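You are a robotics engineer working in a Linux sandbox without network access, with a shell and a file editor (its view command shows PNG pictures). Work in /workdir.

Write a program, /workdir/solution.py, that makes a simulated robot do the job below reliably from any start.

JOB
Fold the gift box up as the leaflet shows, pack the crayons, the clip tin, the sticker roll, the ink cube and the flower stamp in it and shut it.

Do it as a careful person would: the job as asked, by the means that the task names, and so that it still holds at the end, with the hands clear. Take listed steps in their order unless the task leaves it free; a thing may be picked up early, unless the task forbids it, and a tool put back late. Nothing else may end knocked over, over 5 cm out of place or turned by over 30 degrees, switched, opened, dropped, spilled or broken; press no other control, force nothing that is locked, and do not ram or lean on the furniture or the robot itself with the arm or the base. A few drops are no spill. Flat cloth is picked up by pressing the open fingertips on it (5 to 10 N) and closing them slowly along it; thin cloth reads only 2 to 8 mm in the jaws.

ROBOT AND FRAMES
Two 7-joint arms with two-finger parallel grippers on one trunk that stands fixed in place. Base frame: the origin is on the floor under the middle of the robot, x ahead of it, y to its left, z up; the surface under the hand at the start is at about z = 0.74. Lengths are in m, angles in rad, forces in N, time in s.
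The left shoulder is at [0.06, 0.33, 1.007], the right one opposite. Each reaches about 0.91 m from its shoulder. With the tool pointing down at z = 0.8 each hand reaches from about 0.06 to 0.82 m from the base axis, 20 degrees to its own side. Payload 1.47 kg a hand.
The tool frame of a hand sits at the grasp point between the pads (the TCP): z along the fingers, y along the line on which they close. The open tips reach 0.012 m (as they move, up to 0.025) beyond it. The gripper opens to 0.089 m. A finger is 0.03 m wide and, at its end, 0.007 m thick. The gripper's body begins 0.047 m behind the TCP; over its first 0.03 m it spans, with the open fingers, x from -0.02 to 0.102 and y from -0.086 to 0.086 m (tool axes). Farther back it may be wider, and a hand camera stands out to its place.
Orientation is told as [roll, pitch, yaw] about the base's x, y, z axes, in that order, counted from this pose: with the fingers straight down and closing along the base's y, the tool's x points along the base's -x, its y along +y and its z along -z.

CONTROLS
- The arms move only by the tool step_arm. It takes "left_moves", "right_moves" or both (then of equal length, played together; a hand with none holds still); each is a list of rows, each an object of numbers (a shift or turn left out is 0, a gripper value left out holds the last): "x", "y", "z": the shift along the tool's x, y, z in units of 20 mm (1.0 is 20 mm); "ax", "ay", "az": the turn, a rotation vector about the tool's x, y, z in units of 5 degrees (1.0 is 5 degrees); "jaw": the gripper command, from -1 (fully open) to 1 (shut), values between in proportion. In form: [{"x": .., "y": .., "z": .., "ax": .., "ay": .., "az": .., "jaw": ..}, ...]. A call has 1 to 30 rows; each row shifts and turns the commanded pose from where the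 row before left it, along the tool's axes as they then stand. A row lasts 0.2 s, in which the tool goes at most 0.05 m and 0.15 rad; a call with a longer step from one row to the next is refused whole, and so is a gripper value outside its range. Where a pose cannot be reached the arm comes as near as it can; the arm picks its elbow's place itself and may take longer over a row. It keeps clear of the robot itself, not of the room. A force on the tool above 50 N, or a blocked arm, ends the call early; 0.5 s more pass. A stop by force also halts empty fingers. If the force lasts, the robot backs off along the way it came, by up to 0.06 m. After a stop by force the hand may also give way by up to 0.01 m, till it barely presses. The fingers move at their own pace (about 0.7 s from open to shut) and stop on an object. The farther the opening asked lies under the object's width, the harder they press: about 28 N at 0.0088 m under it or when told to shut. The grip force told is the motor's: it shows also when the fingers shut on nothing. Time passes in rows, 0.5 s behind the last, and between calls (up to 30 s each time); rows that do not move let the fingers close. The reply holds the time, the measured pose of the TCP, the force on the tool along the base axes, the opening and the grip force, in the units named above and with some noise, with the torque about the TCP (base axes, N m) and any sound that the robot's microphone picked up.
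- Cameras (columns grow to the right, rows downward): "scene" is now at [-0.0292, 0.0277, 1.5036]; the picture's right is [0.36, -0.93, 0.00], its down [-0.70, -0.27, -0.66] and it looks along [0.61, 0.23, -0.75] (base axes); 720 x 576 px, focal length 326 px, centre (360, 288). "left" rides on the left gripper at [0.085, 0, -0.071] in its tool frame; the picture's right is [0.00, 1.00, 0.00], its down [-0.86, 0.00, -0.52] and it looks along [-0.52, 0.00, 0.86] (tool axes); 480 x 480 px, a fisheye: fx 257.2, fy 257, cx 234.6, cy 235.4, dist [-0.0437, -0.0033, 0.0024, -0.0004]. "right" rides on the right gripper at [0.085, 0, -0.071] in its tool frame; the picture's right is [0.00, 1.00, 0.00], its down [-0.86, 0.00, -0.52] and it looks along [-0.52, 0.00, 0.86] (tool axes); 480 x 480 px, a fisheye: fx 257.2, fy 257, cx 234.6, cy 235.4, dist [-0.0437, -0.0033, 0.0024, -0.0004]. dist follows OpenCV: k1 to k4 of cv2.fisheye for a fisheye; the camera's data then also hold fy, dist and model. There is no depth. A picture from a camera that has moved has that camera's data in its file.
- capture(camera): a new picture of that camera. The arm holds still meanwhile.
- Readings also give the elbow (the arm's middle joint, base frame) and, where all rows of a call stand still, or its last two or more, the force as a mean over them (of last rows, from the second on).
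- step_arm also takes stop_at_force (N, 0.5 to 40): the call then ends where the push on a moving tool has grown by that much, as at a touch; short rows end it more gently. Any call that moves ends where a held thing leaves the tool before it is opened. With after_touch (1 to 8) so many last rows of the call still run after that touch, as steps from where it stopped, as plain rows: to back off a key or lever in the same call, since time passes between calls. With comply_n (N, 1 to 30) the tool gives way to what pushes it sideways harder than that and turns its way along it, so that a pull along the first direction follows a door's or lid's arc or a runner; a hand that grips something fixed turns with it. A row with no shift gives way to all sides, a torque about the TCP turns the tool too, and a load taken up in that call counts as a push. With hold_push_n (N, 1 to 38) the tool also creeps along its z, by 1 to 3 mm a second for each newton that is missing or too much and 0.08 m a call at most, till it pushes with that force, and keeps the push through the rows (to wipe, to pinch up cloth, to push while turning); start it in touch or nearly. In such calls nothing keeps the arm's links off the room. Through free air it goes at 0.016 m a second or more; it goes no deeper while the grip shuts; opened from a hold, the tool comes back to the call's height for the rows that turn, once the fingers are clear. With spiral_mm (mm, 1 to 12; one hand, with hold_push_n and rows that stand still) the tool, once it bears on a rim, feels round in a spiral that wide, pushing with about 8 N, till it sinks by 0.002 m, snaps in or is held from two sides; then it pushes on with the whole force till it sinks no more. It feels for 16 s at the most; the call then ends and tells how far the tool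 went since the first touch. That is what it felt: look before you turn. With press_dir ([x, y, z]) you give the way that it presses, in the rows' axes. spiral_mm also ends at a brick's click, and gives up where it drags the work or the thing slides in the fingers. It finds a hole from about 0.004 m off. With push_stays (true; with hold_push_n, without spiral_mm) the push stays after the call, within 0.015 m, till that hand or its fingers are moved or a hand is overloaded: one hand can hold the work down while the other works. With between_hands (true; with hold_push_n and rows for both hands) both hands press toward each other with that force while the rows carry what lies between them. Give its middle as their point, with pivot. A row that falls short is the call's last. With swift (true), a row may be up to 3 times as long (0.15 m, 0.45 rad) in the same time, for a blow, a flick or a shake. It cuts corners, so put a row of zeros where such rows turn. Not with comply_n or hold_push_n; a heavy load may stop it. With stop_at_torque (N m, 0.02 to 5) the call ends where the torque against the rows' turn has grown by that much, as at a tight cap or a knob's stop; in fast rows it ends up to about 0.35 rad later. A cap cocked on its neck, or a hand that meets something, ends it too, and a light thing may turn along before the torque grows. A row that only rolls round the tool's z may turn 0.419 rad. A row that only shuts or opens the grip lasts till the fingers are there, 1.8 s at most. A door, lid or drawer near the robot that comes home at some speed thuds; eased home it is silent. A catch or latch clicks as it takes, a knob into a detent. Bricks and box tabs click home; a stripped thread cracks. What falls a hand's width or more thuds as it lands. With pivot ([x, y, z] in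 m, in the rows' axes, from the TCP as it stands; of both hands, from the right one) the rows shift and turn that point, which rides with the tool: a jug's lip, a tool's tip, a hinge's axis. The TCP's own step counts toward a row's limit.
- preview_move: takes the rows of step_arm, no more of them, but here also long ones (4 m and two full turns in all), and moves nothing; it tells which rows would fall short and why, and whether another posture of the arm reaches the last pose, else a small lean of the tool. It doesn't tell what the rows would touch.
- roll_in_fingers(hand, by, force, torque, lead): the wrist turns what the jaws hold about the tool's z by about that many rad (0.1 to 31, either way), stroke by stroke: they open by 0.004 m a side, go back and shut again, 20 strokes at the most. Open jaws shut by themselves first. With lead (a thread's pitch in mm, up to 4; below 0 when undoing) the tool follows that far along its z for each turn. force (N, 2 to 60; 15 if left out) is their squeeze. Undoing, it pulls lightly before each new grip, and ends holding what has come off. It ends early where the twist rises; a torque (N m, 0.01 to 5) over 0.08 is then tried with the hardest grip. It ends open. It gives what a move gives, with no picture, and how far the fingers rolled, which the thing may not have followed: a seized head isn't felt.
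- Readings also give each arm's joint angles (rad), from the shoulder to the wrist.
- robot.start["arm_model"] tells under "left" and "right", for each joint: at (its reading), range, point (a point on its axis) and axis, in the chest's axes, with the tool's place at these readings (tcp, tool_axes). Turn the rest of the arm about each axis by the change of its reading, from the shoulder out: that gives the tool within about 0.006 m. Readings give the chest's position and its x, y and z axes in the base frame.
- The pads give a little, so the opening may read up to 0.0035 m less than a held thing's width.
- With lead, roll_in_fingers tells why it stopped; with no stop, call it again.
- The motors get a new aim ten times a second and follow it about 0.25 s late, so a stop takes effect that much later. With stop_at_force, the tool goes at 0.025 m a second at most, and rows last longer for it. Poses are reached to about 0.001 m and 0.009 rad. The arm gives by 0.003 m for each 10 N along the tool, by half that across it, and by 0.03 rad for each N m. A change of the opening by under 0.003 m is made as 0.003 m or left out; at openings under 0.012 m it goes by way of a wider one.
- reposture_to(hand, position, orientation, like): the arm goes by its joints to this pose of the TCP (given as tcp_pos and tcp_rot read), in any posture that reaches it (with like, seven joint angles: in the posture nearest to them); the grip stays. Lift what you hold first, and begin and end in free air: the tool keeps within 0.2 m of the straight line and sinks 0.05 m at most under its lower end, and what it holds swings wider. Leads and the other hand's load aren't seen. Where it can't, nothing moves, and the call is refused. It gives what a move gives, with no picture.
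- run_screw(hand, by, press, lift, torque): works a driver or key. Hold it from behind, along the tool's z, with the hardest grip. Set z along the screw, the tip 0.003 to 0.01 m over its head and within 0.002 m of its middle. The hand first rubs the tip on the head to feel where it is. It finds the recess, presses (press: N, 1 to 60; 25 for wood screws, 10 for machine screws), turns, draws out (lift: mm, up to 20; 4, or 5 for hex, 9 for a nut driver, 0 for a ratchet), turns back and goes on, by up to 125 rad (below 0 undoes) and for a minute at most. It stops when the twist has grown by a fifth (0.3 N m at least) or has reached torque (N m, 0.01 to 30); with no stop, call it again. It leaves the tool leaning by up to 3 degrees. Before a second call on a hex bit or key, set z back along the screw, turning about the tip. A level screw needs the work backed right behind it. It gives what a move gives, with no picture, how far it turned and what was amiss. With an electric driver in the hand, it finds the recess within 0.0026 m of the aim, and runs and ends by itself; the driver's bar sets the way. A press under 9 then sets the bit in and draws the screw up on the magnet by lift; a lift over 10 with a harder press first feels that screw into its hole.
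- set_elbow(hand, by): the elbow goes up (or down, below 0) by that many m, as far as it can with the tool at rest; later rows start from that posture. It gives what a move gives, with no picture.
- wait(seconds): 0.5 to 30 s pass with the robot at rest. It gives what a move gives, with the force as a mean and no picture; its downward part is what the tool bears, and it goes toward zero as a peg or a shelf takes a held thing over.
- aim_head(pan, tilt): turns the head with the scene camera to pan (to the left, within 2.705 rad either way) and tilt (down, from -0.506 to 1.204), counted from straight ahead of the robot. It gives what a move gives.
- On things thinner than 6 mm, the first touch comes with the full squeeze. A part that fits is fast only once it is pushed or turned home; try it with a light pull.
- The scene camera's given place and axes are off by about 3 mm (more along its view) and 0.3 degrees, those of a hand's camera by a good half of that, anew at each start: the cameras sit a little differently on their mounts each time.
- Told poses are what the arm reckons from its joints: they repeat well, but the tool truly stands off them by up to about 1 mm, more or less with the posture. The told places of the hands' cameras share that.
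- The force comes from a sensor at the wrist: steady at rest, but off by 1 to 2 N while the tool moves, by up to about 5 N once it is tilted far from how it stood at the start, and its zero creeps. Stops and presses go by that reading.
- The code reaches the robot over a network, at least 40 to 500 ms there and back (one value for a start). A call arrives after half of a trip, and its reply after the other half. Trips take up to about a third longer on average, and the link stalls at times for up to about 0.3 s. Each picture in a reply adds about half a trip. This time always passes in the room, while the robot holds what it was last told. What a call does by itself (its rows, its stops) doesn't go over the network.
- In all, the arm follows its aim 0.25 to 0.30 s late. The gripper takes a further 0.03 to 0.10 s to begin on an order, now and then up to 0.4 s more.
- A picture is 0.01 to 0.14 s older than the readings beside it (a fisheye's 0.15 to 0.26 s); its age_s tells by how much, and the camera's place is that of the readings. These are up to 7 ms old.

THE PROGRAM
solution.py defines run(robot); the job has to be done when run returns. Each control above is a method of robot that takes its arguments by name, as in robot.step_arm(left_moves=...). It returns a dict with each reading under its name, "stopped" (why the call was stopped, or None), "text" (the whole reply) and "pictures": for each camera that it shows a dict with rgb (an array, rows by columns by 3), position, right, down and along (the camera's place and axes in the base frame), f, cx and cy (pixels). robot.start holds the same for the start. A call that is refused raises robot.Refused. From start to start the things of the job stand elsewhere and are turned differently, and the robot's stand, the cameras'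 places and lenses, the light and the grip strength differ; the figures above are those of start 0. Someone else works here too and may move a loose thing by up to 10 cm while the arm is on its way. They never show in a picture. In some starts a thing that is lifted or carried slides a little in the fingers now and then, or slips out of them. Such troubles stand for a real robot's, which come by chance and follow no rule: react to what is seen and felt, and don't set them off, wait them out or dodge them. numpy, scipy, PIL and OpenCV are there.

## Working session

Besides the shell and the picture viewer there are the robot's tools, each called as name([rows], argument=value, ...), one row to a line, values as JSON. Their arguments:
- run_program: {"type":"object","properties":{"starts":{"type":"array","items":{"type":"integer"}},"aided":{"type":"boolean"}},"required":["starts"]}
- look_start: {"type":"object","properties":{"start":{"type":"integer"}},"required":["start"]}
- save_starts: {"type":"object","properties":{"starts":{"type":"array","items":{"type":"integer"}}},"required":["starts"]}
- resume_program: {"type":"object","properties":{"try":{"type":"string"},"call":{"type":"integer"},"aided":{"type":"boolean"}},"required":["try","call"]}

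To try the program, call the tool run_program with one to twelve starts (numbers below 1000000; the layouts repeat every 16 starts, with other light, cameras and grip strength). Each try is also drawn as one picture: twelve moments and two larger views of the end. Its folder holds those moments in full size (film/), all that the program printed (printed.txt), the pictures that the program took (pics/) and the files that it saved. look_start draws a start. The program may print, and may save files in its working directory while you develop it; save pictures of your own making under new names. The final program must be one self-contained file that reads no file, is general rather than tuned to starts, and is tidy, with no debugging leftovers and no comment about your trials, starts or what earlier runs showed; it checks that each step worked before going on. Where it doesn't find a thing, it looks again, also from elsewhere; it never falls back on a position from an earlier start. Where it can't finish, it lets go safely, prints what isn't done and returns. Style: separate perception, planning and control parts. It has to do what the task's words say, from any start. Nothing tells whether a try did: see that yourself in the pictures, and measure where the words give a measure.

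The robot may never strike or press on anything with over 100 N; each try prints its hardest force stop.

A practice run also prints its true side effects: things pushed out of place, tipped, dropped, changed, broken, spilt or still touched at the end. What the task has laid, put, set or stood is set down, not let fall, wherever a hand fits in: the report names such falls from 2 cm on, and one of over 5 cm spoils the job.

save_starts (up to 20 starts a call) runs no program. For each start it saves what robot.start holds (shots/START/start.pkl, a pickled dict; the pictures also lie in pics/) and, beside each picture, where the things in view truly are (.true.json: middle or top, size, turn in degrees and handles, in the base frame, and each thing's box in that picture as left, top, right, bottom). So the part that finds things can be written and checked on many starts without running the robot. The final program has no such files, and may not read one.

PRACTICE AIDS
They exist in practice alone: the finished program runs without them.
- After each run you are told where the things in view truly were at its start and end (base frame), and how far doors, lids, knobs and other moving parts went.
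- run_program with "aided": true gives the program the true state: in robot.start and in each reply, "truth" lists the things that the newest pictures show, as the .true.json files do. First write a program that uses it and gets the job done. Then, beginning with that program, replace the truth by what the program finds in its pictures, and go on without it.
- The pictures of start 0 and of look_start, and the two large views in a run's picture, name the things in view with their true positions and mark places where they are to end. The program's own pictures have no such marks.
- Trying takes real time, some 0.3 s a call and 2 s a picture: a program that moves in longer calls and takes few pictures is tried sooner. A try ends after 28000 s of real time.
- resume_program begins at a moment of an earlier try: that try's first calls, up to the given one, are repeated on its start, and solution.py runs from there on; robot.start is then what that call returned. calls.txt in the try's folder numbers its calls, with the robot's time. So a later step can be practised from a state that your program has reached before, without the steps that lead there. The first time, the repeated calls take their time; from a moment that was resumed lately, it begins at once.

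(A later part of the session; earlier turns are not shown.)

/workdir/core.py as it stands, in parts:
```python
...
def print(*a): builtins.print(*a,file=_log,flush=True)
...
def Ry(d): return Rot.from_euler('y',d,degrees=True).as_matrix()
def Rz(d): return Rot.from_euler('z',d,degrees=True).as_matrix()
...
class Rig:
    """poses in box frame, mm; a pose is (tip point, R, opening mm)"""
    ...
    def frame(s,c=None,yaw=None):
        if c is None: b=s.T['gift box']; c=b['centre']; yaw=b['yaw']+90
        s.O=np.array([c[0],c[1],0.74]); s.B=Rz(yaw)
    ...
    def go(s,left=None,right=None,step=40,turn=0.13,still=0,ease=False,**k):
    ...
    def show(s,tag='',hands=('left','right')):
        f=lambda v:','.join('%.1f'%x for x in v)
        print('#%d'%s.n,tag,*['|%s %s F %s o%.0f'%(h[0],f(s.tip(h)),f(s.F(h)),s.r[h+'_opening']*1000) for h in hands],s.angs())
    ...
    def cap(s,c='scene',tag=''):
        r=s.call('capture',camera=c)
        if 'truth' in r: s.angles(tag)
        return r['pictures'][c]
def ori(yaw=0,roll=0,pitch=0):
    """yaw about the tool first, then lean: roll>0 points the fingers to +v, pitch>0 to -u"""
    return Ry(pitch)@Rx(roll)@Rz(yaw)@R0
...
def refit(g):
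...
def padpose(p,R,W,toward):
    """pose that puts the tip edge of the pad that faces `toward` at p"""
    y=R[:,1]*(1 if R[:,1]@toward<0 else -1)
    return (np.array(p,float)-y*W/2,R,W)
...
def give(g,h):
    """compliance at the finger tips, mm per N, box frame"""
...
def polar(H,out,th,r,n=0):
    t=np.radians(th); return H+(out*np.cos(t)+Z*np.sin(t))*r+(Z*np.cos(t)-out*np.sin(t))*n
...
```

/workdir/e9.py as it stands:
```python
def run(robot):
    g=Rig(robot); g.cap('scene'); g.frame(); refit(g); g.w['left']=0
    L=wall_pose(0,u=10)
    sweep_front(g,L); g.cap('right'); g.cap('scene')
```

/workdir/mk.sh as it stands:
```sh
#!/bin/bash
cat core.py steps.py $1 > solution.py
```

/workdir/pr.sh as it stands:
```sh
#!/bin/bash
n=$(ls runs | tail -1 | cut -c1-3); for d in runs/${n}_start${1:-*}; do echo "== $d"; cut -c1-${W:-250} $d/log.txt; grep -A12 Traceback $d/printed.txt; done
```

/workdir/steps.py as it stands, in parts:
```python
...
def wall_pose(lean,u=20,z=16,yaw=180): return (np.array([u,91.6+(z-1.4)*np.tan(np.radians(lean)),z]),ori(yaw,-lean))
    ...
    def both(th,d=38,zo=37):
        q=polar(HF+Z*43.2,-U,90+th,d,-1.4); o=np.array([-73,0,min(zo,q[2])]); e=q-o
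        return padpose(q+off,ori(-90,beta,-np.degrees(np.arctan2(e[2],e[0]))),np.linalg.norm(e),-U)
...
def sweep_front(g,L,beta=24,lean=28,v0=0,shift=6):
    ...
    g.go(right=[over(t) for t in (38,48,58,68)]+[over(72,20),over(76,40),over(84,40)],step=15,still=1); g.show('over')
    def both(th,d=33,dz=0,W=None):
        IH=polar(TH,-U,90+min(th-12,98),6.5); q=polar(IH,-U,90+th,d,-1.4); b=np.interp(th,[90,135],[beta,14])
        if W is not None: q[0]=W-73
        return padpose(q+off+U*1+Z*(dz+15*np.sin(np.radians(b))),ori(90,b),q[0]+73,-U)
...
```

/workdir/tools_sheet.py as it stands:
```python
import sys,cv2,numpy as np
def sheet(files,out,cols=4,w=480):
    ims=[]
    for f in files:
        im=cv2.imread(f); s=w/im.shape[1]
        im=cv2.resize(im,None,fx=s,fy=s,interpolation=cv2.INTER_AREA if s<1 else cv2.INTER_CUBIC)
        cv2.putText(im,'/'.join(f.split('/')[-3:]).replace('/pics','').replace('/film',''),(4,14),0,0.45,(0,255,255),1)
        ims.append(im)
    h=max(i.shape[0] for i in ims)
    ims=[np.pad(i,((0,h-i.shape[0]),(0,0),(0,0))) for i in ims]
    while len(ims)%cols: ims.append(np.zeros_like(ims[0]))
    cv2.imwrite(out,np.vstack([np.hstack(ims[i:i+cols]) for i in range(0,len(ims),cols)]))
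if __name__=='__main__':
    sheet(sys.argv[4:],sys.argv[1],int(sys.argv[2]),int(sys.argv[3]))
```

resume_program(try="025_start13", call=58, aided=true)

```text
start 13: the program ran to its end; ended at 202 s after 22 calls; force stops 0; side effects: swap left side is still touched; picture: runs/030_start13/film.png
truly, at the start (base frame, m): gift box middle [0.464, 0.218, 0.741], turned -97.0 degrees; crayons middle [0.618, -0.143, 0.753], turned -122.0 degrees; gift box inside top [0.466, 0.218, 0.743], turned -97.0 degrees; clip tin middle [0.506, -0.033, 0.753], turned -108.0 degrees; sticker roll middle [0.53, -0.148, 0.753], turned -118.0 degrees; ink cube middle [0.464, -0.113, 0.753], turned -124.0 degrees; flower stamp middle [0.572, -0.068, 0.754], turned -110.0 degrees; gift box front wall middle [0.372, 0.229, 0.741], turned to -0.0 degrees (shut 90.0, open 0.0); gift box left side middle [0.477, 0.331, 0.741], turned to 0.0 degrees (shut 90.0, open 0.0); gift box wall top middle [0.347, 0.232, 0.741], turned to -0.0 degrees (shut 90.0, open 0.0); gift box back wall middle [0.557, 0.208, 0.741], turned to -0.0 degrees (shut 90.0, open 0.0); gift box inner wall middle [0.323, 0.234, 0.741], turned to 0.0 degrees (shut 90.0, open 0.0); gift box left front ear middle [0.382, 0.341, 0.741], turned to -0.0 degrees (shut 90.0, open 0.0); gift box right side middle [0.451, 0.106, 0.741], turned to 0.0 degrees (shut 90.0, open 0.0); gift box left back ear middle [0.569, 0.32, 0.741], turned to 0.0 degrees (shut 90.0, open 0.0); gift box right front ear middle [0.357, 0.117, 0.741], turned to -0.0 degrees (shut 90.0, open 0.0)
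truly, at the end (base frame, m): gift box middle [0.434, 0.201, 0.742], turned -93.0 degrees; gift box inside top [0.436, 0.201, 0.743], turned -93.0 degrees; ink cube middle [0.464, -0.113, 0.753], turned -124.0 degrees; gift box left side middle [0.439, 0.293, 0.763], turned to 89.8 degrees (shut 90.0, open 0.0); gift box inner wall middle [0.356, 0.205, 0.794], turned to 38.0 degrees (shut 90.0, open 0.0); gift box left back ear middle [0.506, 0.265, 0.763], turned to 89.6 degrees (shut 90.0, open 0.0); gift box wall top middle [0.338, 0.206, 0.779], turned to 57.2 degrees (shut 90.0, open 0.0); gift box left front ear middle [0.368, 0.269, 0.763], turned to 87.0 degrees (shut 90.0, open 0.0); gift box front wall middle [0.349, 0.206, 0.759], turned to 51.9 degrees (shut 90.0, open 0.0); gift box right front ear middle [0.36, 0.138, 0.766], turned to 83.8 degrees (shut 90.0, open 0.0); gift box right side middle [0.43, 0.107, 0.763], turned to 83.2 degrees (shut 90.0, open 0.0); gift box back wall middle [0.527, 0.196, 0.742], turned to 1.4 degrees (shut 90.0, open 0.0); gift box right back ear middle [0.5, 0.128, 0.766], turned to 86.6 degrees (shut 90.0, open 0.0); gift box left lid wing middle [0.623, 0.295, 0.743], turned to 0.0 degrees (shut 90.0, open 0.0); gift box lid middle [0.615, 0.192, 0.743], turned to -0.5 degrees (shut 90.0, open 0.0); gift box right lid wing middle [0.613, 0.089, 0.744], turned to 1.2 degrees (shut 90.0, open 0.0)
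truly, parts that move: gift box front wall turns from 90 (shut) to 0 (open) degrees: -0 at the start, -0 to 91 on the way, 51.9 at the end; gift box left side turns from 90 (shut) to 0 (open) degrees: 0 at the start, 0 to 90.4 on the way, 89.8 at the end; gift box wall top turns from 90 (shut) to 0 (open) degrees: -0 at the start, -0 to 98.3 on the way, 57.2 at the end; gift box back wall turns from 90 (shut) to 0 (open) degrees: -0 at the start, -0 to 9.1 on the way, 1.4 at the end; gift box inner wall turns from 90 (shut) to 0 (open) degrees: 0 at the start, 0 to 66.2 on the way, 38 at the end; gift box left front ear turns from 90 (shut) to 0 (open) degrees: -0 at the start, -0 to 98.3 on the way, 87 at the end; gift box right side turns from 90 (shut) to 0 (open) degrees: 0 at the start, 0 to 90.6 on the way, 83.2 at the end; gift box left back ear turns from 90 (shut) to 0 (open) degrees: 0 at the start, 0 to 89.8 on the way, 89.6 at the end
```

```bash
cd /workdir; ./pr.sh | tail -n +6
```

```text
#8 over |l 10.3,91.2,14.7 F 1.1,-2.0,2.1 o3 |r -53.0,0.1,59.8 F -0.1,0.3,4.4 o40 | B=2 F=91 I=12 SL=90 SR=84 T=67 eLB=90 eLF=96 eRF=99 box 2,-2,1 y-2 t0
#9 roll |l 10.5,91.8,14.7 F 1.5,-0.9,1.5 o3 |r -51.0,0.8,46.6 F -2.1,1.1,5.5 o40 | B=2 F=91 I=12 SL=90 SR=89 T=85 eLB=90 eLF=96 eRF=97 box 2,-1,1 y-2 t0
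#10 roll |l 11.2,91.8,14.7 F 2.8,-0.1,1.3 o3 |r -53.1,1.0,35.2 F -2.8,0.6,7.5 o36 | B=2 F=91 I=18 SL=90 SR=90 T=97 eLB=90 eLF=94 eRF=94 box 2,-1,1 y-2 t0
   stopped 11 stopped in row 3 (right hand): the held thing left the tool; the commanded pose is now the measured one
   stopped 12 stopped in row 1 (right hand): the held thing left the tool; the commanded pose is now the measured one
#13 roll |l 10.7,92.0,14.7 F 2.6,-0.3,-0.9 o3 |r -57.9,2.2,25.5 F -0.5,1.3,6.4 o29 | B=2 F=91 I=39 SL=90 SR=90 T=98 eLB=90 eLF=91 eRF=91 box 1,-1,1 y-2 t0
#14 roll |l 10.4,92.1,14.7 F 1.2,-0.2,-0.1 o3 |r -59.5,1.8,23.7 F -0.1,1.4,5.8 o26 | B=2 F=91 I=46 SL=90 SR=90 T=98 eLB=90 eLF=90 eRF=90 box 1,0,1 y-2 t0
#15 squeeze |l 10.7,91.6,14.7 F 0.5,-0.4,0.1 o3 |r -62.0,1.5,21.5 F -1.4,0.5,4.2 o21 | B=2 F=90 I=57 SL=90 SR=90 T=97 eLB=90 eLF=90 eRF=90 box 1,-1,1 y-3 t0
3.1
#16 squeeze |l 10.5,91.6,14.7 F 0.2,-0.6,0.0 o3 |r -63.7,1.7,21.4 F 0.3,0.8,4.4 o20 | B=2 F=89 I=61 SL=90 SR=90 T=97 eLB=90 eLF=90 eRF=90 box -0,-1,1 y-3 t0
14.0
#17 squeeze |l 10.0,91.0,14.7 F -0.4,-2.0,-0.3 o3 |r -64.7,1.4,21.4 F 1.4,1.7,4.4 o20 | B=2 F=88 I=64 SL=90 SR=90 T=95 eLB=90 eLF=90 eRF=90 box -0,-1,1 y-3 t0
26.7
#18 squeeze |l 9.9,91.1,14.8 F -1.2,-2.5,0.2 o3 |r -64.9,1.4,21.5 F 2.7,2.5,3.8 o19 | B=2 F=88 I=65 SL=90 SR=90 T=94 eLB=90 eLF=90 eRF=90 box -0,-1,1 y-3 t0
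26.7
#19 squeezed |l 9.9,91.1,14.7 F -1.2,-2.4,-0.2 o3 |r -65.0,1.3,21.9 F 2.3,1.9,5.4 o19 | B=2 F=88 I=66 SL=90 SR=90 T=93 eLB=90 eLF=90 eRF=90 box -0,-1,1 y-3 t0
#20 let go |l 10.4,91.6,14.8 F 0.5,0.2,0.0 o3 |r -68.0,-15.5,81.6 F 0.1,0.3,0.2 o30 | F=52 I=38 SL=90 SR=83 T=57 eLB=90 eLF=87 eRF=84 box -0,-1,2 y-3 t0
#21  | F=52 I=38 SL=90 SR=83 T=57 eLB=90 eLF=87 eRF=84 box -0,-1,2 y-3 t0
#22  | F=52 I=38 SL=90 SR=83 T=57 eLB=90 eLF=87 eRB=87 eRF=84 box -0,-1,2 y-3 t0
```

```bash
cd /workdir; python3 - <<'E'
s=open('steps.py').read()
i=s.index("    def both(th,d=33,dz=0,W=None):")
s=s[:i]+'''    def both(th,d=33,dz=0):
        IH=polar(TH,-U,90+min(th-12,98),6.5); q=polar(IH,-U,90+th,d,-1.4); b=np.interp(th,[90,135],[beta,14])
        return padpose(q+off+U*1+Z*(dz+15*np.sin(np.radians(b))),ori(90,b),q[0]+73,-U)
    g.go(right=[both(t,d) for t,d in ((95,33),(105,34),(115,35),(125,37),(135,39),(145,41),(152,43))],step=15,still=1); g.show('roll')
    def sq(z,pitch,W):
        q=np.array([-73+W-(43-z)*np.tan(np.radians(max(pitch,0))),0,z+3.6]); return padpose(q+off+U*1,ori(90,14,pitch),W,-U)
    g.go(right=sq(6,8,31),step=5,turn=0.04,still=1); g.show('lean')
    for z,pitch,W in ((7,8,26),(8,8,22),(9,5,19),(10,3,16),(11,1,13),(11,0,10),(11,-2,8),(11,0,8),(9,3,8),(8,0,8)):
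        p=sq(z,pitch,W); g.go(right=p,still=1); g.show('squeeze'); print(g.r['right_gripper_force'])
    R=p[1]
    g.go(right=[(p[0],R,30),(p[0]-R[:,2]*65,R,30)],still=1); g.show('let go')
'''
open('steps.py','w').write(s)
E
./mk.sh e9.py
```

```text
(no output)
```

resume_program(try="025_start13", call=58, aided=true)

```text
start 13: the program ran to its end; ended at 204 s after 23 calls; force stops 0; side effects: swap left side is still touched; picture: runs/031_start13/film.png
truly, at the start (base frame, m): gift box middle [0.464, 0.218, 0.741], turned -97.0 degrees; crayons middle [0.618, -0.143, 0.753], turned -122.0 degrees; gift box inside top [0.466, 0.218, 0.743], turned -97.0 degrees; clip tin middle [0.506, -0.033, 0.753], turned -108.0 degrees; sticker roll middle [0.53, -0.148, 0.753], turned -118.0 degrees; ink cube middle [0.464, -0.113, 0.753], turned -124.0 degrees; flower stamp middle [0.572, -0.068, 0.754], turned -110.0 degrees; gift box front wall middle [0.372, 0.229, 0.741], turned to -0.0 degrees (shut 90.0, open 0.0); gift box left side middle [0.477, 0.331, 0.741], turned to 0.0 degrees (shut 90.0, open 0.0); gift box wall top middle [0.347, 0.232, 0.741], turned to -0.0 degrees (shut 90.0, open 0.0); gift box back wall middle [0.557, 0.208, 0.741], turned to -0.0 degrees (shut 90.0, open 0.0); gift box inner wall middle [0.323, 0.234, 0.741], turned to 0.0 degrees (shut 90.0, open 0.0); gift box left front ear middle [0.382, 0.341, 0.741], turned to -0.0 degrees (shut 90.0, open 0.0); gift box right side middle [0.451, 0.106, 0.741], turned to 0.0 degrees (shut 90.0, open 0.0); gift box left back ear middle [0.569, 0.32, 0.741], turned to 0.0 degrees (shut 90.0, open 0.0); gift box right front ear middle [0.357, 0.117, 0.741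], turned to -0.0 degrees (shut 90.0, open 0.0)
truly, at the end (base frame, m): gift box middle [0.435, 0.201, 0.741], turned -93.0 degrees; gift box inside top [0.437, 0.201, 0.743], turned -93.0 degrees; ink cube middle [0.464, -0.113, 0.753], turned -124.0 degrees; gift box left side middle [0.439, 0.293, 0.763], turned to 89.7 degrees (shut 90.0, open 0.0); gift box wall top middle [0.366, 0.204, 0.785], turned to 76.2 degrees (shut 90.0, open 0.0); gift box left back ear middle [0.506, 0.265, 0.763], turned to 89.6 degrees (shut 90.0, open 0.0); gift box inner wall middle [0.37, 0.204, 0.765], turned to 102.6 degrees (shut 90.0, open 0.0); gift box front wall middle [0.363, 0.204, 0.763], turned to 89.5 degrees (shut 90.0, open 0.0); gift box left front ear middle [0.37, 0.269, 0.763], turned to 89.6 degrees (shut 90.0, open 0.0); gift box right front ear middle [0.364, 0.139, 0.764], turned to 89.5 degrees (shut 90.0, open 0.0); gift box right side middle [0.431, 0.109, 0.763], turned to 88.4 degrees (shut 90.0, open 0.0); gift box back wall middle [0.528, 0.197, 0.742], turned to 1.7 degrees (shut 90.0, open 0.0); gift box right back ear middle [0.501, 0.13, 0.764], turned to 86.6 degrees (shut 90.0, open 0.0); gift box left lid wing middle [0.623, 0.296, 0.744], turned to 0.0 degrees (shut 90.0, open 0.0); gift box lid middle [0.616, 0.193, 0.744], turned to -0.4 degrees (shut 90.0, open 0.0); gift box right lid wing middle [0.614, 0.09, 0.745], turned to 1.2 degrees (shut 90.0, open 0.0)
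truly, parts that move: gift box front wall turns from 90 (shut) to 0 (open) degrees: -0 at the start, -0 to 91 on the way, 89.5 at the end; gift box left side turns from 90 (shut) to 0 (open) degrees: 0 at the start, 0 to 90.4 on the way, 89.7 at the end; gift box wall top turns from 90 (shut) to 0 (open) degrees: -0 at the start, -0 to 97.8 on the way, 76.2 at the end; gift box back wall turns from 90 (shut) to 0 (open) degrees: -0 at the start, -0 to 9.1 on the way, 1.7 at the end; gift box inner wall turns from 90 (shut) to 0 (open) degrees: 0 at the start, 0 to 109.3 on the way, 102.6 at the end; gift box left front ear turns from 90 (shut) to 0 (open) degrees: -0 at the start, -0 to 98.3 on the way, 89.6 at the end; gift box right side turns from 90 (shut) to 0 (open) degrees: 0 at the start, 0 to 90.5 on the way, 88.4 at the end; gift box left back ear turns from 90 (shut) to 0 (open) degrees: 0 at the start, 0 to 89.8 on the way, 89.6 at the end
```

```bash
cd /workdir; ./pr.sh | tail -n +7
```

```text
#9 roll |l 11.1,92.2,14.5 F 2.6,0.8,1.2 o3 |r -56.2,2.0,15.8 F -1.8,1.0,7.1 o30 | B=2 F=91 I=48 SL=90 SR=90 T=98 eLB=90 eLF=93 eRF=93 box 2,0,1 y-2 t0
#10 lean |l 10.2,91.2,14.5 F 0.4,-1.3,2.1 o3 |r -60.3,0.5,13.6 F 0.6,2.7,2.3 o30 | B=2 F=91 I=56 SL=90 SR=90 T=98 eLB=90 eLF=92 eRF=92 box 1,-1,1 y-2 t0
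#11 squeeze |l 9.9,90.9,14.5 F -1.4,-2.5,2.3 o3 |r -61.5,0.5,13.7 F 2.2,4.0,1.3 o29 | B=2 F=91 I=58 SL=90 SR=90 T=96 eLB=90 eLF=91 eRF=91 box 1,-2,2 y-2 t0
8.8
#12 squeeze |l 10.0,91.1,14.7 F -1.1,-2.7,1.7 o3 |r -63.6,0.6,14.5 F 1.2,3.3,2.7 o25 | B=2 F=91 I=77 SL=90 SR=89 T=84 eLB=90 eLF=90 eRF=90 box 1,-1,2 y-3 t0
6.4
#13 squeeze |l 10.0,91.3,14.6 F -1.3,-1.5,1.2 o3 |r -64.5,0.7,14.9 F 0.4,2.4,3.3 o21 | B=2 F=90 I=87 SL=90 SR=89 T=78 eLB=90 eLF=90 eRF=90 box -0,-1,1 y-3 t0
5.3
#14 squeeze |l 10.2,91.1,14.6 F -0.8,-2.4,0.9 o3 |r -64.7,0.6,14.8 F 2.0,1.8,2.5 o18 | B=2 F=90 I=93 SL=90 SR=88 T=75 eLB=90 eLF=90 eRF=90 box 1,-1,1 y-3 t0
5.1
#15 squeeze |l 9.9,91.1,14.7 F -2.0,-2.2,1.7 o3 |r -66.2,0.6,15.3 F 1.4,2.9,0.8 o15 | B=2 F=89 I=98 SL=90 SR=88 T=73 eLB=90 eLF=90 eRF=90 box -0,-1,2 y-3 t0
5.2
#16 squeeze |l 10.2,91.2,14.6 F -0.7,-1.8,0.6 o3 |r -66.9,0.7,14.9 F 1.6,2.9,2.4 o13 | B=2 F=89 I=104 SL=90 SR=88 T=71 eLB=90 eLF=90 eRF=90 box -0,-1,1 y-3 t0
10.6
#17 squeeze |l 9.9,91.1,14.6 F -1.7,-2.1,1.8 o3 |r -68.0,0.6,15.0 F 2.0,3.4,1.0 o11 | B=2 F=90 I=108 SL=90 SR=88 T=70 eLB=90 eLF=90 eRF=90 box -0,-1,1 y-3 t0
8.3
#18 squeeze |l 10.1,91.1,14.6 F -1.3,-1.9,1.2 o3 |r -68.0,0.5,15.1 F 2.0,2.1,1.2 o11 | B=2 F=90 I=108 SL=90 SR=88 T=70 eLB=90 eLF=90 eRF=90 box -0,-1,1 y-3 t0
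8.0
#19 squeeze |l 10.1,91.3,14.6 F -1.7,-1.4,1.6 o3 |r -68.2,0.8,14.8 F 2.3,1.6,3.2 o11 | B=2 F=91 I=109 SL=90 SR=88 T=69 eLB=90 eLF=90 eRF=91 box -0,-1,1 y-3 t0
8.3
#20 squeeze |l 10.1,91.3,14.6 F -1.5,-1.3,1.2 o3 |r -68.6,1.0,14.0 F 0.2,1.4,5.1 o10 | B=2 F=90 I=106 SL=90 SR=88 T=75 eLB=90 eLF=90 eRF=90 box -0,-1,1 y-3 t0
5.7
#21 let go |l 10.4,91.7,14.5 F -0.1,0.2,1.5 o3 |r -67.6,-16.0,75.0 F -0.1,0.4,0.3 o30 | B=2 F=90 I=103 SL=90 SR=88 T=76 eLB=90 eLF=90 eRF=90 box 1,-1,1 y-3 t0
#22  | B=2 F=90 I=103 SL=90 SR=88 T=76 eLB=90 eLF=90 eRF=90 box 1,-1,1 y-3 t0
#23  | B=2 F=90 I=103 SL=90 SR=88 T=76 eLB=90 eLF=90 eRB=87 eRF=90 box 1,-1,1 y-3 t0
```

```bash
cd /workdir; python3 - <<'E'
s=open('steps.py').read()
i=s.index("    g.go(right=sq(6,8,31)")
s=s[:i]+'''    g.go(right=sq(6,8,31),step=5,turn=0.04); g.show('lean')
    g.go(right=[sq(*a) for a in ((7,8,26),(8,8,22),(9,5,19),(10,3,16),(11,1,13),(11,0,10),(11,-1,7),(9,1,7))],still=2); g.show('squeeze')
    p,R,_=sq(9,1,7)
    g.go(right=[(p,R,30),(p-R[:,2]*65,R,30)],left=[(L[0],L[1],30),(L[0]+Z*70,L[1],30)]); g.show('let go')
def seat(g):
    g.go(right=((-66,0,65),ori(90,5),0),left=((-30,170,110),ori(225,-15),36))
    g.go(right=((-66,0,51),),still=1); C=give(g,'right')
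    for f in (5,12,20):
        g.go(right=(np.array([-66,0,47.5])-C@(Z*f),),step=3,still=2); g.show('seat',['right'])
    g.go(right=[((-66,0,60),),((-20,-170,110),ori(0,15),89)])
def hold_front(g,sg,v=48,roll=22):
    h='left' if sg>0 else 'right'; R=ori(-90*sg,-roll*sg); q=np.array([-68.35,v*sg,19])
    g.go(**{h:[(q-R[:,2]*75,R,40)]},turn=0.145); g.go(**{h:[(q,)]},ease=True)
    g.go(**{h:[(q,None,22),(q,None,0)]},still=2); g.show('front held',[h])
    return q,R
def tipped(p,R,a):
    c=-U*73; return (Ry(-a)@(np.array(p,float)-c)+c,Ry(-a)@R)
def raise_lid(g,L,roll=40,r=125):
    def at(b,o,roll=roll,C=None):
        R=ori(-90,roll); C=polar(HB,U,b,r,-1.4)-V*122 if C is None else C
        x=R[:,0]*np.sign(R[1,0]); return padpose(C+R[:,2]*o/np.sin(np.radians(roll))-x*15,R,89,-U)
    C=tipped(polar(HB,U,0,r,-1.4)-V*122,ori(),12)[0]-Z*14
    g.go(left=tipped(*L,12),right=at(0,-15,C=C+Z*0),turn=0.145); g.cap('scene','tipped')
    g.go(right=at(0,9,C=C),step=15,still=1); g.show('under')
    bs=(24,25,27,31,37,44,51,58,65,72,79,85,90)
    g.go(left=[tipped(*L,a) for a in (9,6,3,0)]+[(L[0]-Z*1.5,L[1])],right=[at(b,np.interp(b,[24,60],[10,15])) for b in bs],step=20,still=1); g.show('raised')
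LH=HB+Z*42.9
def twist_wing(g,sg,top=140,tilt=20,d0=16,s0=96):
    h='left' if sg>0 else 'right'; out=V*sg; H=LH+out*87.7+Z*s0; R0_=ori(90*sg,-tilt*sg)
    def at(ph,W=0,dn=0,up=0):
        Q=Rz(ph*sg); return (H+Q@(out*(d0+15)-U*dn)+Z*up,Q@R0_,W)
    g.go(**{h:[at(0,89,43),at(0,40,18.6),at(0,14,5),at(0,0)]},step=20,still=2); g.show('wing pinched')
    for phs in ((20,40,60,80),(100,),(120,),(130,),(top,)):
        g.go(**{h:[at(p) for p in phs]},still=1); g.show('twist'); print(g.r[h+'_moment'])
    g.go(**{h:[at(p) for p in (120,100,90,85)]},still=1); g.show('back')
    p=at(85,26); g.go(**{h:[p,(p[0]-p[1][:,2]*40,)+p[1:],(p[0]-p[1][:,2]*40+out*60+Z*40,)+p[1:]]},step=20,still=1); g.show('free')
'''
open('steps.py','w').write(s)
E
cat > e11.py <<'E'
def run(robot):
    g=Rig(robot); g.cap('scene'); g.frame(); refit(g); g.w['left']=0
    L=wall_pose(0,u=10)
    sweep_front(g,L); seat(g); g.cap('scene'); refit(g)
    L=hold_front(g,1); g.cap('scene'); raise_lid(g,L); twist_wing(g,-1); g.cap('scene')
E
./mk.sh e11.py
```

```text
(no output)
```

resume_program(try="025_start13", call=58, aided=true)

```text
start 13: the program ran to its end; ended at 248 s after 37 calls; force stops 0; side effects: swap front is still touched; swap inner is still touched; picture: runs/032_start13/film.png
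truly, at the start (base frame, m): gift box middle [0.464, 0.218, 0.741], turned -97.0 degrees; crayons middle [0.618, -0.143, 0.753], turned -122.0 degrees; gift box inside top [0.466, 0.218, 0.743], turned -97.0 degrees; clip tin middle [0.506, -0.033, 0.753], turned -108.0 degrees; sticker roll middle [0.53, -0.148, 0.753], turned -118.0 degrees; ink cube middle [0.464, -0.113, 0.753], turned -124.0 degrees; flower stamp middle [0.572, -0.068, 0.754], turned -110.0 degrees; gift box front wall middle [0.372, 0.229, 0.741], turned to -0.0 degrees (shut 90.0, open 0.0); gift box left side middle [0.477, 0.331, 0.741], turned to 0.0 degrees (shut 90.0, open 0.0); gift box wall top middle [0.347, 0.232, 0.741], turned to -0.0 degrees (shut 90.0, open 0.0); gift box back wall middle [0.557, 0.208, 0.741], turned to -0.0 degrees (shut 90.0, open 0.0); gift box inner wall middle [0.323, 0.234, 0.741], turned to 0.0 degrees (shut 90.0, open 0.0); gift box left front ear middle [0.382, 0.341, 0.741], turned to -0.0 degrees (shut 90.0, open 0.0); gift box right side middle [0.451, 0.106, 0.741], turned to 0.0 degrees (shut 90.0, open 0.0); gift box left back ear middle [0.569, 0.32, 0.741], turned to 0.0 degrees (shut 90.0, open 0.0); gift box right front ear middle [0.357, 0.117, 0.741], turned to -0.0 degrees (shut 90.0, open 0.0)
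truly, at the end (base frame, m): gift box middle [0.436, 0.2, 0.742], turned -92.0 degrees; crayons middle [0.618, -0.143, 0.753], turned -122.0 degrees; gift box inside top [0.438, 0.2, 0.743], turned -92.0 degrees; clip tin middle [0.506, -0.033, 0.753], turned -108.0 degrees; sticker roll middle [0.53, -0.148, 0.753], turned -118.0 degrees; ink cube middle [0.464, -0.113, 0.753], turned -124.0 degrees; flower stamp middle [0.572, -0.068, 0.754], turned -110.0 degrees; gift box left front ear middle [0.369, 0.266, 0.763], turned to 89.6 degrees (shut 90.0, open 0.0); gift box wall top middle [0.368, 0.202, 0.785], turned to 82.0 degrees (shut 90.0, open 0.0); gift box inner wall middle [0.371, 0.202, 0.765], turned to 98.5 degrees (shut 90.0, open 0.0); gift box front wall middle [0.364, 0.202, 0.763], turned to 89.5 degrees (shut 90.0, open 0.0); gift box left side middle [0.438, 0.292, 0.763], turned to 89.5 degrees (shut 90.0, open 0.0); gift box right front ear middle [0.366, 0.137, 0.764], turned to 89.5 degrees (shut 90.0, open 0.0); gift box left back ear middle [0.506, 0.265, 0.763], turned to 89.6 degrees (shut 90.0, open 0.0); gift box right side middle [0.433, 0.108, 0.764], turned to 88.8 degrees (shut 90.0, open 0.0); gift box back wall middle [0.524, 0.198, 0.755], turned to 38.3 degrees (shut 90.0, open 0.0)
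truly, parts that move: gift box front wall turns from 90 (shut) to 0 (open) degrees: -0 at the start, -0 to 91 on the way, 89.5 at the end; gift box left side turns from 90 (shut) to 0 (open) degrees: 0 at the start, 0 to 90.4 on the way, 89.5 at the end; gift box wall top turns from 90 (shut) to 0 (open) degrees: -0 at the start, -0 to 98 on the way, 82 at the end; gift box back wall turns from 90 (shut) to 0 (open) degrees: -0 at the start, -0 to 38.3 on the way, 38.3 at the end; gift box inner wall turns from 90 (shut) to 0 (open) degrees: 0 at the start, 0 to 108.8 on the way, 98.5 at the end; gift box left front ear turns from 90 (shut) to 0 (open) degrees: -0 at the start, -0 to 97.9 on the way, 89.6 at the end; gift box right side turns from 90 (shut) to 0 (open) degrees: 0 at the start, 0 to 90.5 on the way, 88.8 at the end; gift box left back ear turns from 90 (shut) to 0 (open) degrees: 0 at the start, 0 to 89.8 on the way, 89.6 at the end
```

```bash
cd /workdir; ./pr.sh | tail -n +7
```

```text
#9 roll |l 11.2,92.4,14.7 F 2.6,1.0,1.2 o3 |r -55.9,2.0,16.6 F -1.3,1.5,7.0 o30 | B=2 F=91 I=47 SL=90 SR=90 T=98 eLB=90 eLF=93 eRF=93 box 2,0,1 y-2 t0
#10 lean |l 10.3,91.5,14.7 F 0.4,-0.8,1.7 o3 |r -59.9,0.9,14.4 F 0.2,1.7,3.8 o30 | B=2 F=91 I=55 SL=90 SR=90 T=98 eLB=90 eLF=92 eRF=92 box 2,-1,1 y-2 t0
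#11 squeeze |l 10.3,91.4,14.7 F -0.7,-1.7,1.3 o3 |r -67.8,1.0,15.8 F 0.8,1.4,4.6 o10 | B=2 F=90 I=109 SL=90 SR=88 T=70 eLB=90 eLF=90 eRF=90 box 1,-1,1 y-3 t0
#12 let go |l 10.1,91.3,85.8 F 0.1,-0.5,0.1 o30 |r -68.8,-15.8,75.2 F -0.0,0.1,-0.3 o30 | B=2 F=90 I=103 SL=90 SR=88 T=76 eLB=90 eLF=90 eRF=90 box 1,-1,1 y-3 t0
   SOUND heard: click, click
#15 seat |r -66.3,-0.1,47.8 F 0.2,-0.2,6.7 o0 | F=89 I=98 SL=90 SR=89 T=81 eLB=90 eLF=90 eRB=87 eRF=90 box 1,-1,1 y-3 t0
#16 seat |r -66.2,-0.1,47.4 F 0.5,0.9,11.4 o0 | F=89 I=98 SL=90 SR=89 T=81 eLB=90 eLF=90 eRB=87 eRF=90 box 1,-1,1 y-3 t0
#17 seat |r -66.5,-0.3,47.3 F 0.9,1.1,18.4 o0 | F=89 I=98 SL=90 SR=89 T=81 eLB=90 eLF=90 eRB=87 eRF=90 box 1,-1,2 y-3 t0
#20  | F=89 I=98 SL=90 SR=89 T=81 eLB=90 eLF=90 eRB=87 eRF=90 box -1,-3,1 y-2 t0
#23 front held |l -67.9,47.6,18.9 F 0.1,-0.1,0.5 o10 | F=90 I=99 SL=90 SR=89 T=82 eLB=90 eLF=90 eRB=87 eRF=90 box 1,-0,2 y-2 t0
#24  | F=90 I=99 SL=90 SR=89 T=82 eLB=90 eLF=90 eRB=87 eRF=90 box 1,-0,2 y-2 t0
#26 tipped | F=90 I=99 SL=90 T=82 eLB=90 eLF=90 eRB=87 eRF=90 box -1,1,16 y-2 t12
#27 under |l -72.3,48.1,19.5 F -0.2,0.1,0.0 o10 |r 145.7,-123.9,21.8 F 0.2,0.4,0.5 o89 | F=90 I=99 SL=90 T=82 eLF=90 eRB=87 eRF=90 box -1,1,16 y-2 t12
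#28 raised |l -66.9,48.5,18.8 F -1.6,1.0,6.2 o10 |r 28.7,-119.0,99.3 F 1.4,0.0,0.5 o89 | F=90 I=99 SL=90 SR=89 T=82 eLF=90 eRB=89 eRF=90 wR=4 box 2,1,3 y-2 t1
#29 wing pinched |l -66.7,48.2,18.8 F -0.8,-0.2,6.4 o10 |r 72.5,-119.0,140.0 F 1.9,-0.9,0.4 o3 | F=90 I=99 Lid=3 SL=90 T=82 eLF=90 eRF=90 box 2,-0,2 y-2 t1
#30 twist |l -67.1,48.3,18.8 F -1.3,0.6,6.1 o10 |r 41.3,-93.6,140.3 F 1.7,-0.8,0.1 o3 | F=90 I=99 Lid=2 SL=90 T=82 eLF=90 eRF=90 wR=79 box 1,-0,3 y-2 t1
[-0.03, -0.06, 0.05]
#31 twist |l -67.0,48.2,18.8 F -1.3,0.5,5.5 o10 |r 41.3,-82.1,140.1 F 1.9,-0.5,-0.1 o3 | F=90 I=99 Lid=2 SL=90 T=82 eLF=90 eRF=90 wR=99 box 2,-0,3 y-2 t1
[-0.12, -0.19, 0.03]
#32 twist |l -67.0,48.1,18.8 F -0.9,0.1,5.8 o10 |r 44.5,-72.3,140.4 F 1.6,-0.2,0.0 o3 | F=90 I=99 Lid=3 SL=90 T=82 eLF=90 eRF=90 wR=119 box 1,-0,3 y-2 t1
[0.0, -0.05, 0.08]
#33 twist |l -67.0,48.0,18.8 F -0.7,0.2,5.5 o10 |r 47.9,-67.5,140.1 F 1.4,-0.5,0.0 o3 | F=90 I=99 Lid=3 SL=90 T=82 eLF=90 eRF=90 wR=129 box 1,-0,3 y-2 t1
[-0.06, -0.07, 0.07]
#34 twist |l -67.2,48.3,19.0 F -0.7,1.5,4.7 o10 |r 52.0,-64.7,140.0 F 1.5,-2.5,0.0 o3 | F=90 I=99 Lid=3 SL=90 T=82 eLF=90 eRF=90 lid flap=-19 wR=137 box 1,-0,2 y-3 t1
[0.0, -0.08, 0.56]
#35 back |l -67.1,48.3,18.8 F -1.5,0.7,6.3 o10 |r 40.5,-90.4,140.4 F 2.2,0.2,-0.1 o3 | F=90 I=99 Lid=2 SL=90 T=82 eLF=90 eRF=90 lid flap=-6 wR=84 box 1,-0,3 y-2 t1
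#36 free |l -66.2,48.1,18.8 F -1.7,-0.3,9.1 o10 |r 27.2,-151.3,217.9 F 0.3,0.4,0.0 o26 | B=38 F=90 I=98 SL=90 SR=89 T=82 eLB=90 eLF=90 eRF=90 box 3,1,2 y-2 t0
#37  | B=38 F=90 I=98 SL=90 SR=89 T=82 eLB=90 eLF=90 eRF=90 box 3,1,2 y-2 t0
```

```bash
cd /workdir; ls runs/032_start13/pics runs/032_start13/film; tail -12 runs/032_start13/calls.txt; python3 - <<'E'
from PIL import Image
import glob
f=sorted(glob.glob('runs/032_start13/pics/*scene.png'))[-1]
Image.open(f).crop((250,120,650,440)).resize((1000,800),Image.LANCZOS).save('tmp/s.png')
E
```

```text
runs/032_start13/film:
00_152s.png
01_152s.png
02_162s.png
03_173s.png
04_182s.png
05_193s.png
06_208s.png
07_216s.png
08_220s.png
09_233s.png
10_248s.png
11_248s.png

runs/032_start13/pics:
083_scene.json
083_scene.png
084_scene.json
084_scene.png
108_scene.json
108_scene.png
112_scene.json
112_scene.png
114_scene.json
114_scene.png
127_scene.json
127_scene.png
84 219.9 s capture
85 222.1 s step_arm
86 226.1 s step_arm
87 228.9 s step_arm
88 233.4 s step_arm
89 235.4 s step_arm
90 237.5 s step_arm
91 239.2 s step_arm
92 240.8 s step_arm
93 244.3 s step_arm
94 247.2 s step_arm
95 247.7 s capture
```

View /workdir/runs/032_start13/film.png

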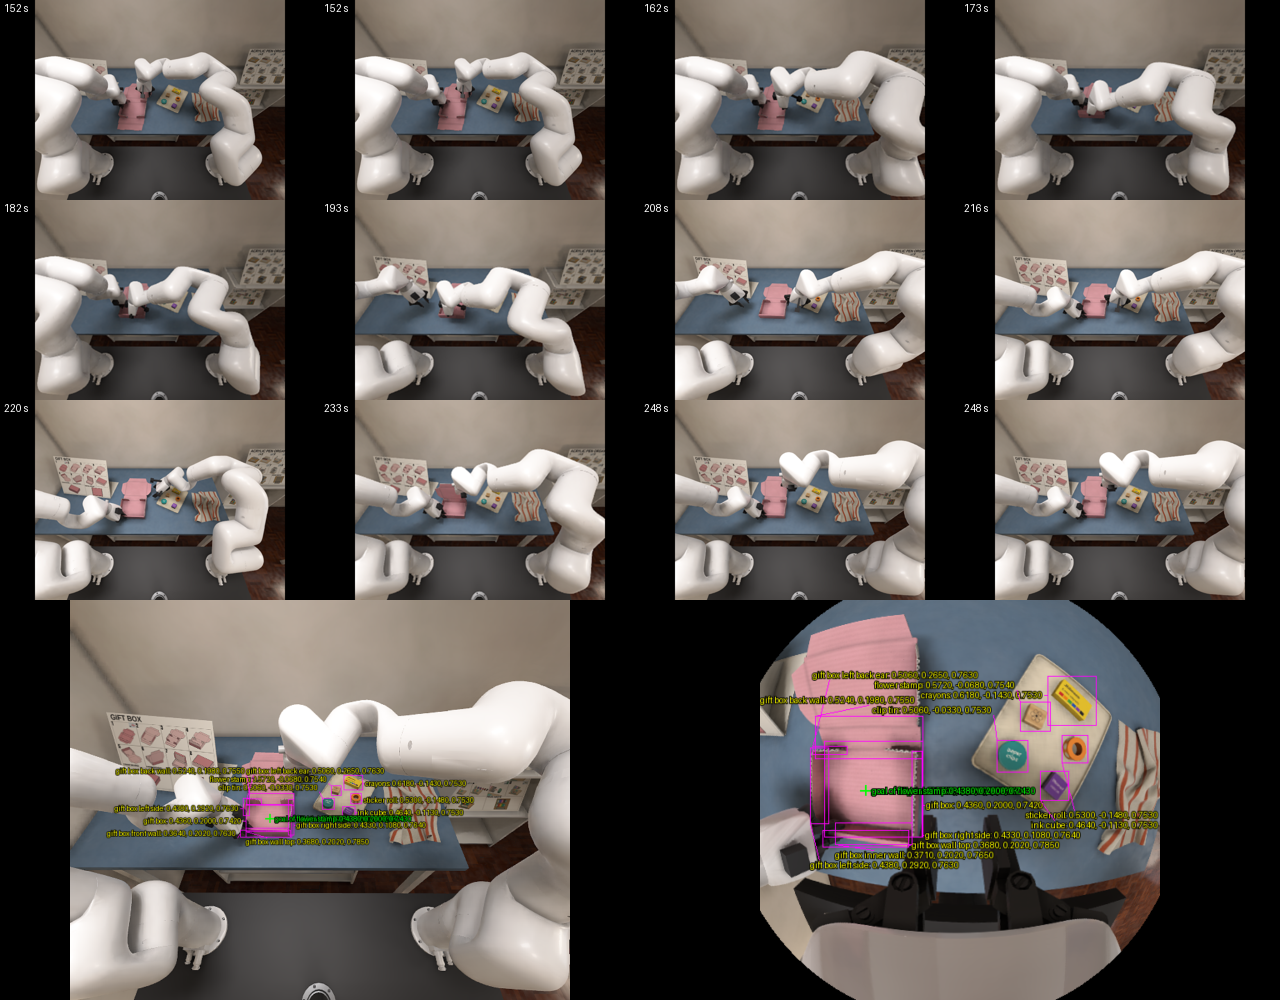

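```bash
cd /workdir; python3 - <<'E'
s=open('steps.py').read()
i=s.index("def twist_wing")
s=s[:i]+'''def wing_pose(sg,ph,W=0,dn=0,tilt=20,d0=16,s0=96):
    out=V*sg; Q=Rz(ph*sg); return (LH+out*87.7+Z*s0+Q@(out*(d0+15)-U*dn),Q@ori(90*sg,-tilt*sg),W)
def backed(p,d,W=None): return (p[0]-p[1][:,2]*d,p[1],p[2] if W is None else W)
def twist_wing(g,sg,top=130,end=55):
    h='left' if sg>0 else 'right'; at=lambda ph:wing_pose(sg,ph)
    g.go(**{h:[at(p) for p in np.linspace(0,top,9)[1:]]},still=1); g.show('twist')
    g.go(**{h:[at(p) for p in np.linspace(top,end,6)[1:]]},still=1); g.show('back')
def tuck_pose(b,lean,W=0,v=-20,roll=10,d=9):
    H=polar(HB,U,b,175.4)+V*v; R=Ry(-lean)@ori(90,roll); return (polar(H,U,90+lean,d),R,W)
def lid_flaps(g,L):
    twist_wing(g,-1)
    g.go(left=[backed(L+(0,),0,36),backed(L+(0,),75,36),((-40,150,200),ori(240,-20),50),((0,150,230),ori(120,-20),50),backed(wing_pose(1,0,50),60)],turn=0.145); g.cap('scene','free')
    g.go(left=[wing_pose(1,0,50),wing_pose(1,0,14),wing_pose(1,0)],step=20,still=2); g.show('left pinched')
    twist_wing(g,1)
    g.go(right=[wing_pose(-1,72),wing_pose(-1,72,26),backed(wing_pose(-1,72,26),45),((50,-130,250),ori(-135,15),40),((60,-100,260),ori(-270,10),40),backed(tuck_pose(90,0,40),55)],turn=0.145); g.cap('right','above tuck')
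    g.go(right=[tuck_pose(90,0,40),tuck_pose(90,0,14),tuck_pose(90,0)],step=20,still=2); g.show('tuck pinched')
    g.go(left=[wing_pose(1,72),wing_pose(1,72,26),backed(wing_pose(1,72,26),45),((-20,260,250),ori(160,-15),26)]); g.cap('left','left free')
    g.go(right=[tuck_pose(90-55*f,65*f) for f in np.linspace(0,1,11)[1:]],still=1); g.show('tuck folded'); g.cap('right')
    g.go(right=[tuck_pose(35+10*f,65-35*f) for f in np.linspace(0,1,5)[1:]]+[tuck_pose(45,30,30),backed(tuck_pose(45,30,30),60)],still=1); g.show('tuck free'); g.cap('right'); g.cap('left')
'''
open('steps.py','w').write(s)
E
cat > e12.py <<'E'
def run(robot):
    g=Rig(robot); g.cap('scene'); g.frame((0.4335,0.1995),-2.3); g.w['left']=0; g.w['right']=0; g.show()
    L=(np.array([-68.35,48,19]),ori(-90,-22))
    lid_flaps(g,L); g.cap('scene')
E
./mk.sh e12.py; grep -n "frame\|refit" runs/032_start13/log.txt | head
```

```text
(no output)
```

resume_program(try="032_start13", call=87, aided=true)

```text
start 13: the program ran to its end; ended at 287 s after 19 calls; force stops 0; side effects: none; picture: runs/033_start13/film.png
truly, at the start (base frame, m): gift box middle [0.464, 0.218, 0.741], turned -97.0 degrees; crayons middle [0.618, -0.143, 0.753], turned -122.0 degrees; gift box inside top [0.466, 0.218, 0.743], turned -97.0 degrees; clip tin middle [0.506, -0.033, 0.753], turned -108.0 degrees; sticker roll middle [0.53, -0.148, 0.753], turned -118.0 degrees; ink cube middle [0.464, -0.113, 0.753], turned -124.0 degrees; flower stamp middle [0.572, -0.068, 0.754], turned -110.0 degrees; gift box front wall middle [0.372, 0.229, 0.741], turned to -0.0 degrees (shut 90.0, open 0.0); gift box left side middle [0.477, 0.331, 0.741], turned to 0.0 degrees (shut 90.0, open 0.0);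 gift box wall top middle [0.347, 0.232, 0.741], turned to -0.0 degrees (shut 90.0, open 0.0); gift box back wall middle [0.557, 0.208, 0.741], turned to -0.0 degrees (shut 90.0, open 0.0); gift box inner wall middle [0.323, 0.234, 0.741], turned to 0.0 degrees (shut 90.0, open 0.0); gift box left front ear middle [0.382, 0.341, 0.741], turned to -0.0 degrees (shut 90.0, open 0.0); gift box right side middle [0.451, 0.106, 0.741], turned to 0.0 degrees (shut 90.0, open 0.0); gift box left back ear middle [0.569, 0.32, 0.741], turned to 0.0 degrees (shut 90.0, open 0.0); gift box right front ear middle [0.357, 0.117, 0.741], turned to -0.0 degrees (shut 90.0, open 0.0)
truly, at the end (base frame, m): gift box middle [0.429, 0.199, 0.741], turned -92.0 degrees; crayons middle [0.618, -0.143, 0.753], turned -122.0 degrees; gift box inside top [0.431, 0.199, 0.743], turned -92.0 degrees; clip tin middle [0.506, -0.033, 0.753], turned -108.0 degrees; sticker roll middle [0.53, -0.148, 0.753], turned -118.0 degrees; ink cube middle [0.464, -0.113, 0.753], turned -124.0 degrees; flower stamp middle [0.572, -0.068, 0.754], turned -110.0 degrees; gift box lid flap middle [0.623, 0.193, 0.879], turned to 64.7 degrees (shut 90.0, open 0.0); gift box right lid wing middle [0.569, 0.101, 0.83], turned to 67.2 degrees (shut 90.0, open 0.0); gift box lid middle [0.58, 0.194, 0.817], turned to 0.6 degrees (shut 90.0, open 0.0); gift box left lid wing middle [0.575, 0.287, 0.83], turned to 67.4 degrees (shut 90.0, open 0.0); gift box back wall middle [0.516, 0.196, 0.756], turned to 43.0 degrees (shut 90.0, open 0.0); gift box right back ear middle [0.496, 0.129, 0.763], turned to 86.4 degrees (shut 90.0, open 0.0); gift box left back ear middle [0.499, 0.264, 0.763], turned to 89.2 degrees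 (shut 90.0, open 0.0); gift box right side middle [0.426, 0.107, 0.763], turned to 88.7 degrees (shut 90.0, open 0.0); gift box left side middle [0.432, 0.29, 0.763], turned to 89.4 degrees (shut 90.0, open 0.0)
truly, parts that move: gift box front wall turns from 90 (shut) to 0 (open) degrees: -0 at the start, -0 to 91 on the way, 90.1 at the end; gift box left side turns from 90 (shut) to 0 (open) degrees: 0 at the start, 0 to 90.4 on the way, 89.4 at the end; gift box wall top turns from 90 (shut) to 0 (open) degrees: -0 at the start, -0 to 98 on the way, 82 at the end; gift box back wall turns from 90 (shut) to 0 (open) degrees: -0 at the start, -0 to 83.1 on the way, 43 at the end; gift box inner wall turns from 90 (shut) to 0 (open) degrees: 0 at the start, 0 to 108.8 on the way, 98.6 at the end; gift box left front ear turns from 90 (shut) to 0 (open) degrees: -0 at the start, -0 to 97.9 on the way, 89.5 at the end; gift box right side turns from 90 (shut) to 0 (open) degrees: 0 at the start, 0 to 90.5 on the way, 88.7 at the end; gift box left back ear turns from 90 (shut) to 0 (open) degrees: 0 at the start, 0 to 89.8 on the way, 89.2 at the end
```

```bash
cd /workdir; ./pr.sh
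```

```text
== runs/033_start13
#1  | F=90 I=99 Lid=3 SL=90 T=82 eLF=90 eRF=90 box 435,200,2 y-2 t1
#1  |l -67.8,47.3,18.8 F -0.8,-0.2,6.4 o10 |r 72.6,-118.7,140.0 F 1.9,-0.9,0.4 o3 | F=90 I=99 Lid=3 SL=90 T=82 eLF=90 eRF=90 box 1,1,2 y-2 t1
#2 twist |l -68.4,47.3,18.8 F -2.3,0.2,6.0 o10 |r 46.8,-66.8,139.5 F 1.5,-1.1,0.1 o3 | F=90 I=99 Lid=2 SL=90 T=82 eLF=90 eRF=90 wR=129 box 1,-0,2 y-2 t1
#3 back |l -68.1,47.6,18.8 F -2.9,0.7,7.1 o10 |r 45.5,-104.1,139.5 F 1.9,-0.4,0.1 o3 | F=90 I=99 SL=90 T=82 eLF=90 eRF=90 wR=56 box 1,1,2 y-2 t1
#5 free | B=83 Lid=6 SR=89 T=82 eRB=89 eRF=90 wR=55 box -5,1,3 y-2 t1
#6 left pinched |l 70.4,119.8,138.9 F -0.5,0.1,0.3 o3 |r 45.3,-104.3,139.5 F 0.5,0.9,0.3 o3 | B=83 Lid=7 SL=90 SR=89 eLB=90 eRB=89 wR=55 box -6,1,3 y-2 t1
#7 twist |l 46.7,68.4,137.8 F -1.5,0.4,0.0 o3 |r 45.9,-104.7,139.7 F 1.5,-0.1,0.4 o3 | B=82 Lid=7 SL=90 SR=89 eLB=90 eRB=89 lid flap=-5 wL=129 wR=56 box -8,0,2 y-2 t1
#8 back |l 45.1,105.9,137.5 F 0.1,0.8,0.0 o3 |r 45.4,-104.5,139.6 F 0.1,-1.0,0.0 o3 | B=82 Lid=7 SL=90 SR=89 eLB=90 eRB=89 wL=55 wR=55 box -8,0,2 y-2 t1
#10 above tuck | B=82 Lid=7 SL=90 T=82 eLB=90 eLF=90 wL=55 wR=67 box -8,0,2 y-2 t1
#11 tuck pinched |l 45.0,105.7,137.7 F -1.1,-0.2,0.6 o3 |r 70.8,-19.4,184.9 F 1.2,0.2,0.1 o3 | B=82 Lid=7 SL=90 eLB=90 eLF=90 eRB=89 wL=55 wR=67 box -9,0,2 y-2 t1
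#13 left free | B=79 Lid=6 SR=89 T=82 eLB=90 eRB=88 lid flap=4 wL=68 wR=67 box -20,1,2 y-2 t1
#14 tuck folded |l -22.1,259.4,247.1 F -0.5,-0.1,0.1 o26 |r 205.3,-18.2,104.7 F 1.5,1.0,1.3 o3 | B=38 Lid=2 SL=90 SR=89 eLB=89 eRB=87 lid flap=119 wL=67 wR=67 box -5,0,8 y-2 t5
#15  | B=38 Lid=2 SL=90 SR=89 eLB=89 eRB=87 lid flap=119 wL=67 wR=67 box -5,0,8 y-2 t5
#16 tuck free |l -21.8,259.4,247.9 F -0.3,-0.2,0.3 o26 |r 161.0,-29.1,182.3 F 0.4,0.4,-0.2 o30 | B=43 SL=89 SR=89 eLB=89 eRB=86 lid flap=65 wL=67 wR=67 box -4,-1,1 y-2 t0
#17  | B=43 SL=89 SR=89 eLB=89 eRB=86 lid flap=65 wL=67 wR=67 box -4,-1,1 y-2 t0
#18  | B=43 SL=89 SR=89 eLB=89 eRB=86 lid flap=65 wL=67 wR=67 box -4,-1,1 y-2 t0
#19  | B=43 SL=89 SR=89 eLB=89 eRB=86 lid flap=65 wL=67 wR=67 box -4,-1,1 y-2 t0
```

```bash
cd /workdir; ls runs/033_start13/pics/*.png | tail -7; tail -3 runs/033_start13/calls.txt; python3 tools_sheet.py tmp/s.png 2 640 $(ls runs/033_start13/pics/*.png | tail -6 | head -5 | grep -v xxx | sed -n '1p;2p;4p;5p')
```

```text
runs/033_start13/pics/125_scene.png
runs/033_start13/pics/131_right.png
runs/033_start13/pics/135_left.png
runs/033_start13/pics/137_right.png
runs/033_start13/pics/139_right.png
runs/033_start13/pics/140_left.png
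runs/033_start13/pics/141_scene.png
104 284.8 s capture
105 285.6 s capture
106 286.6 s capture
```

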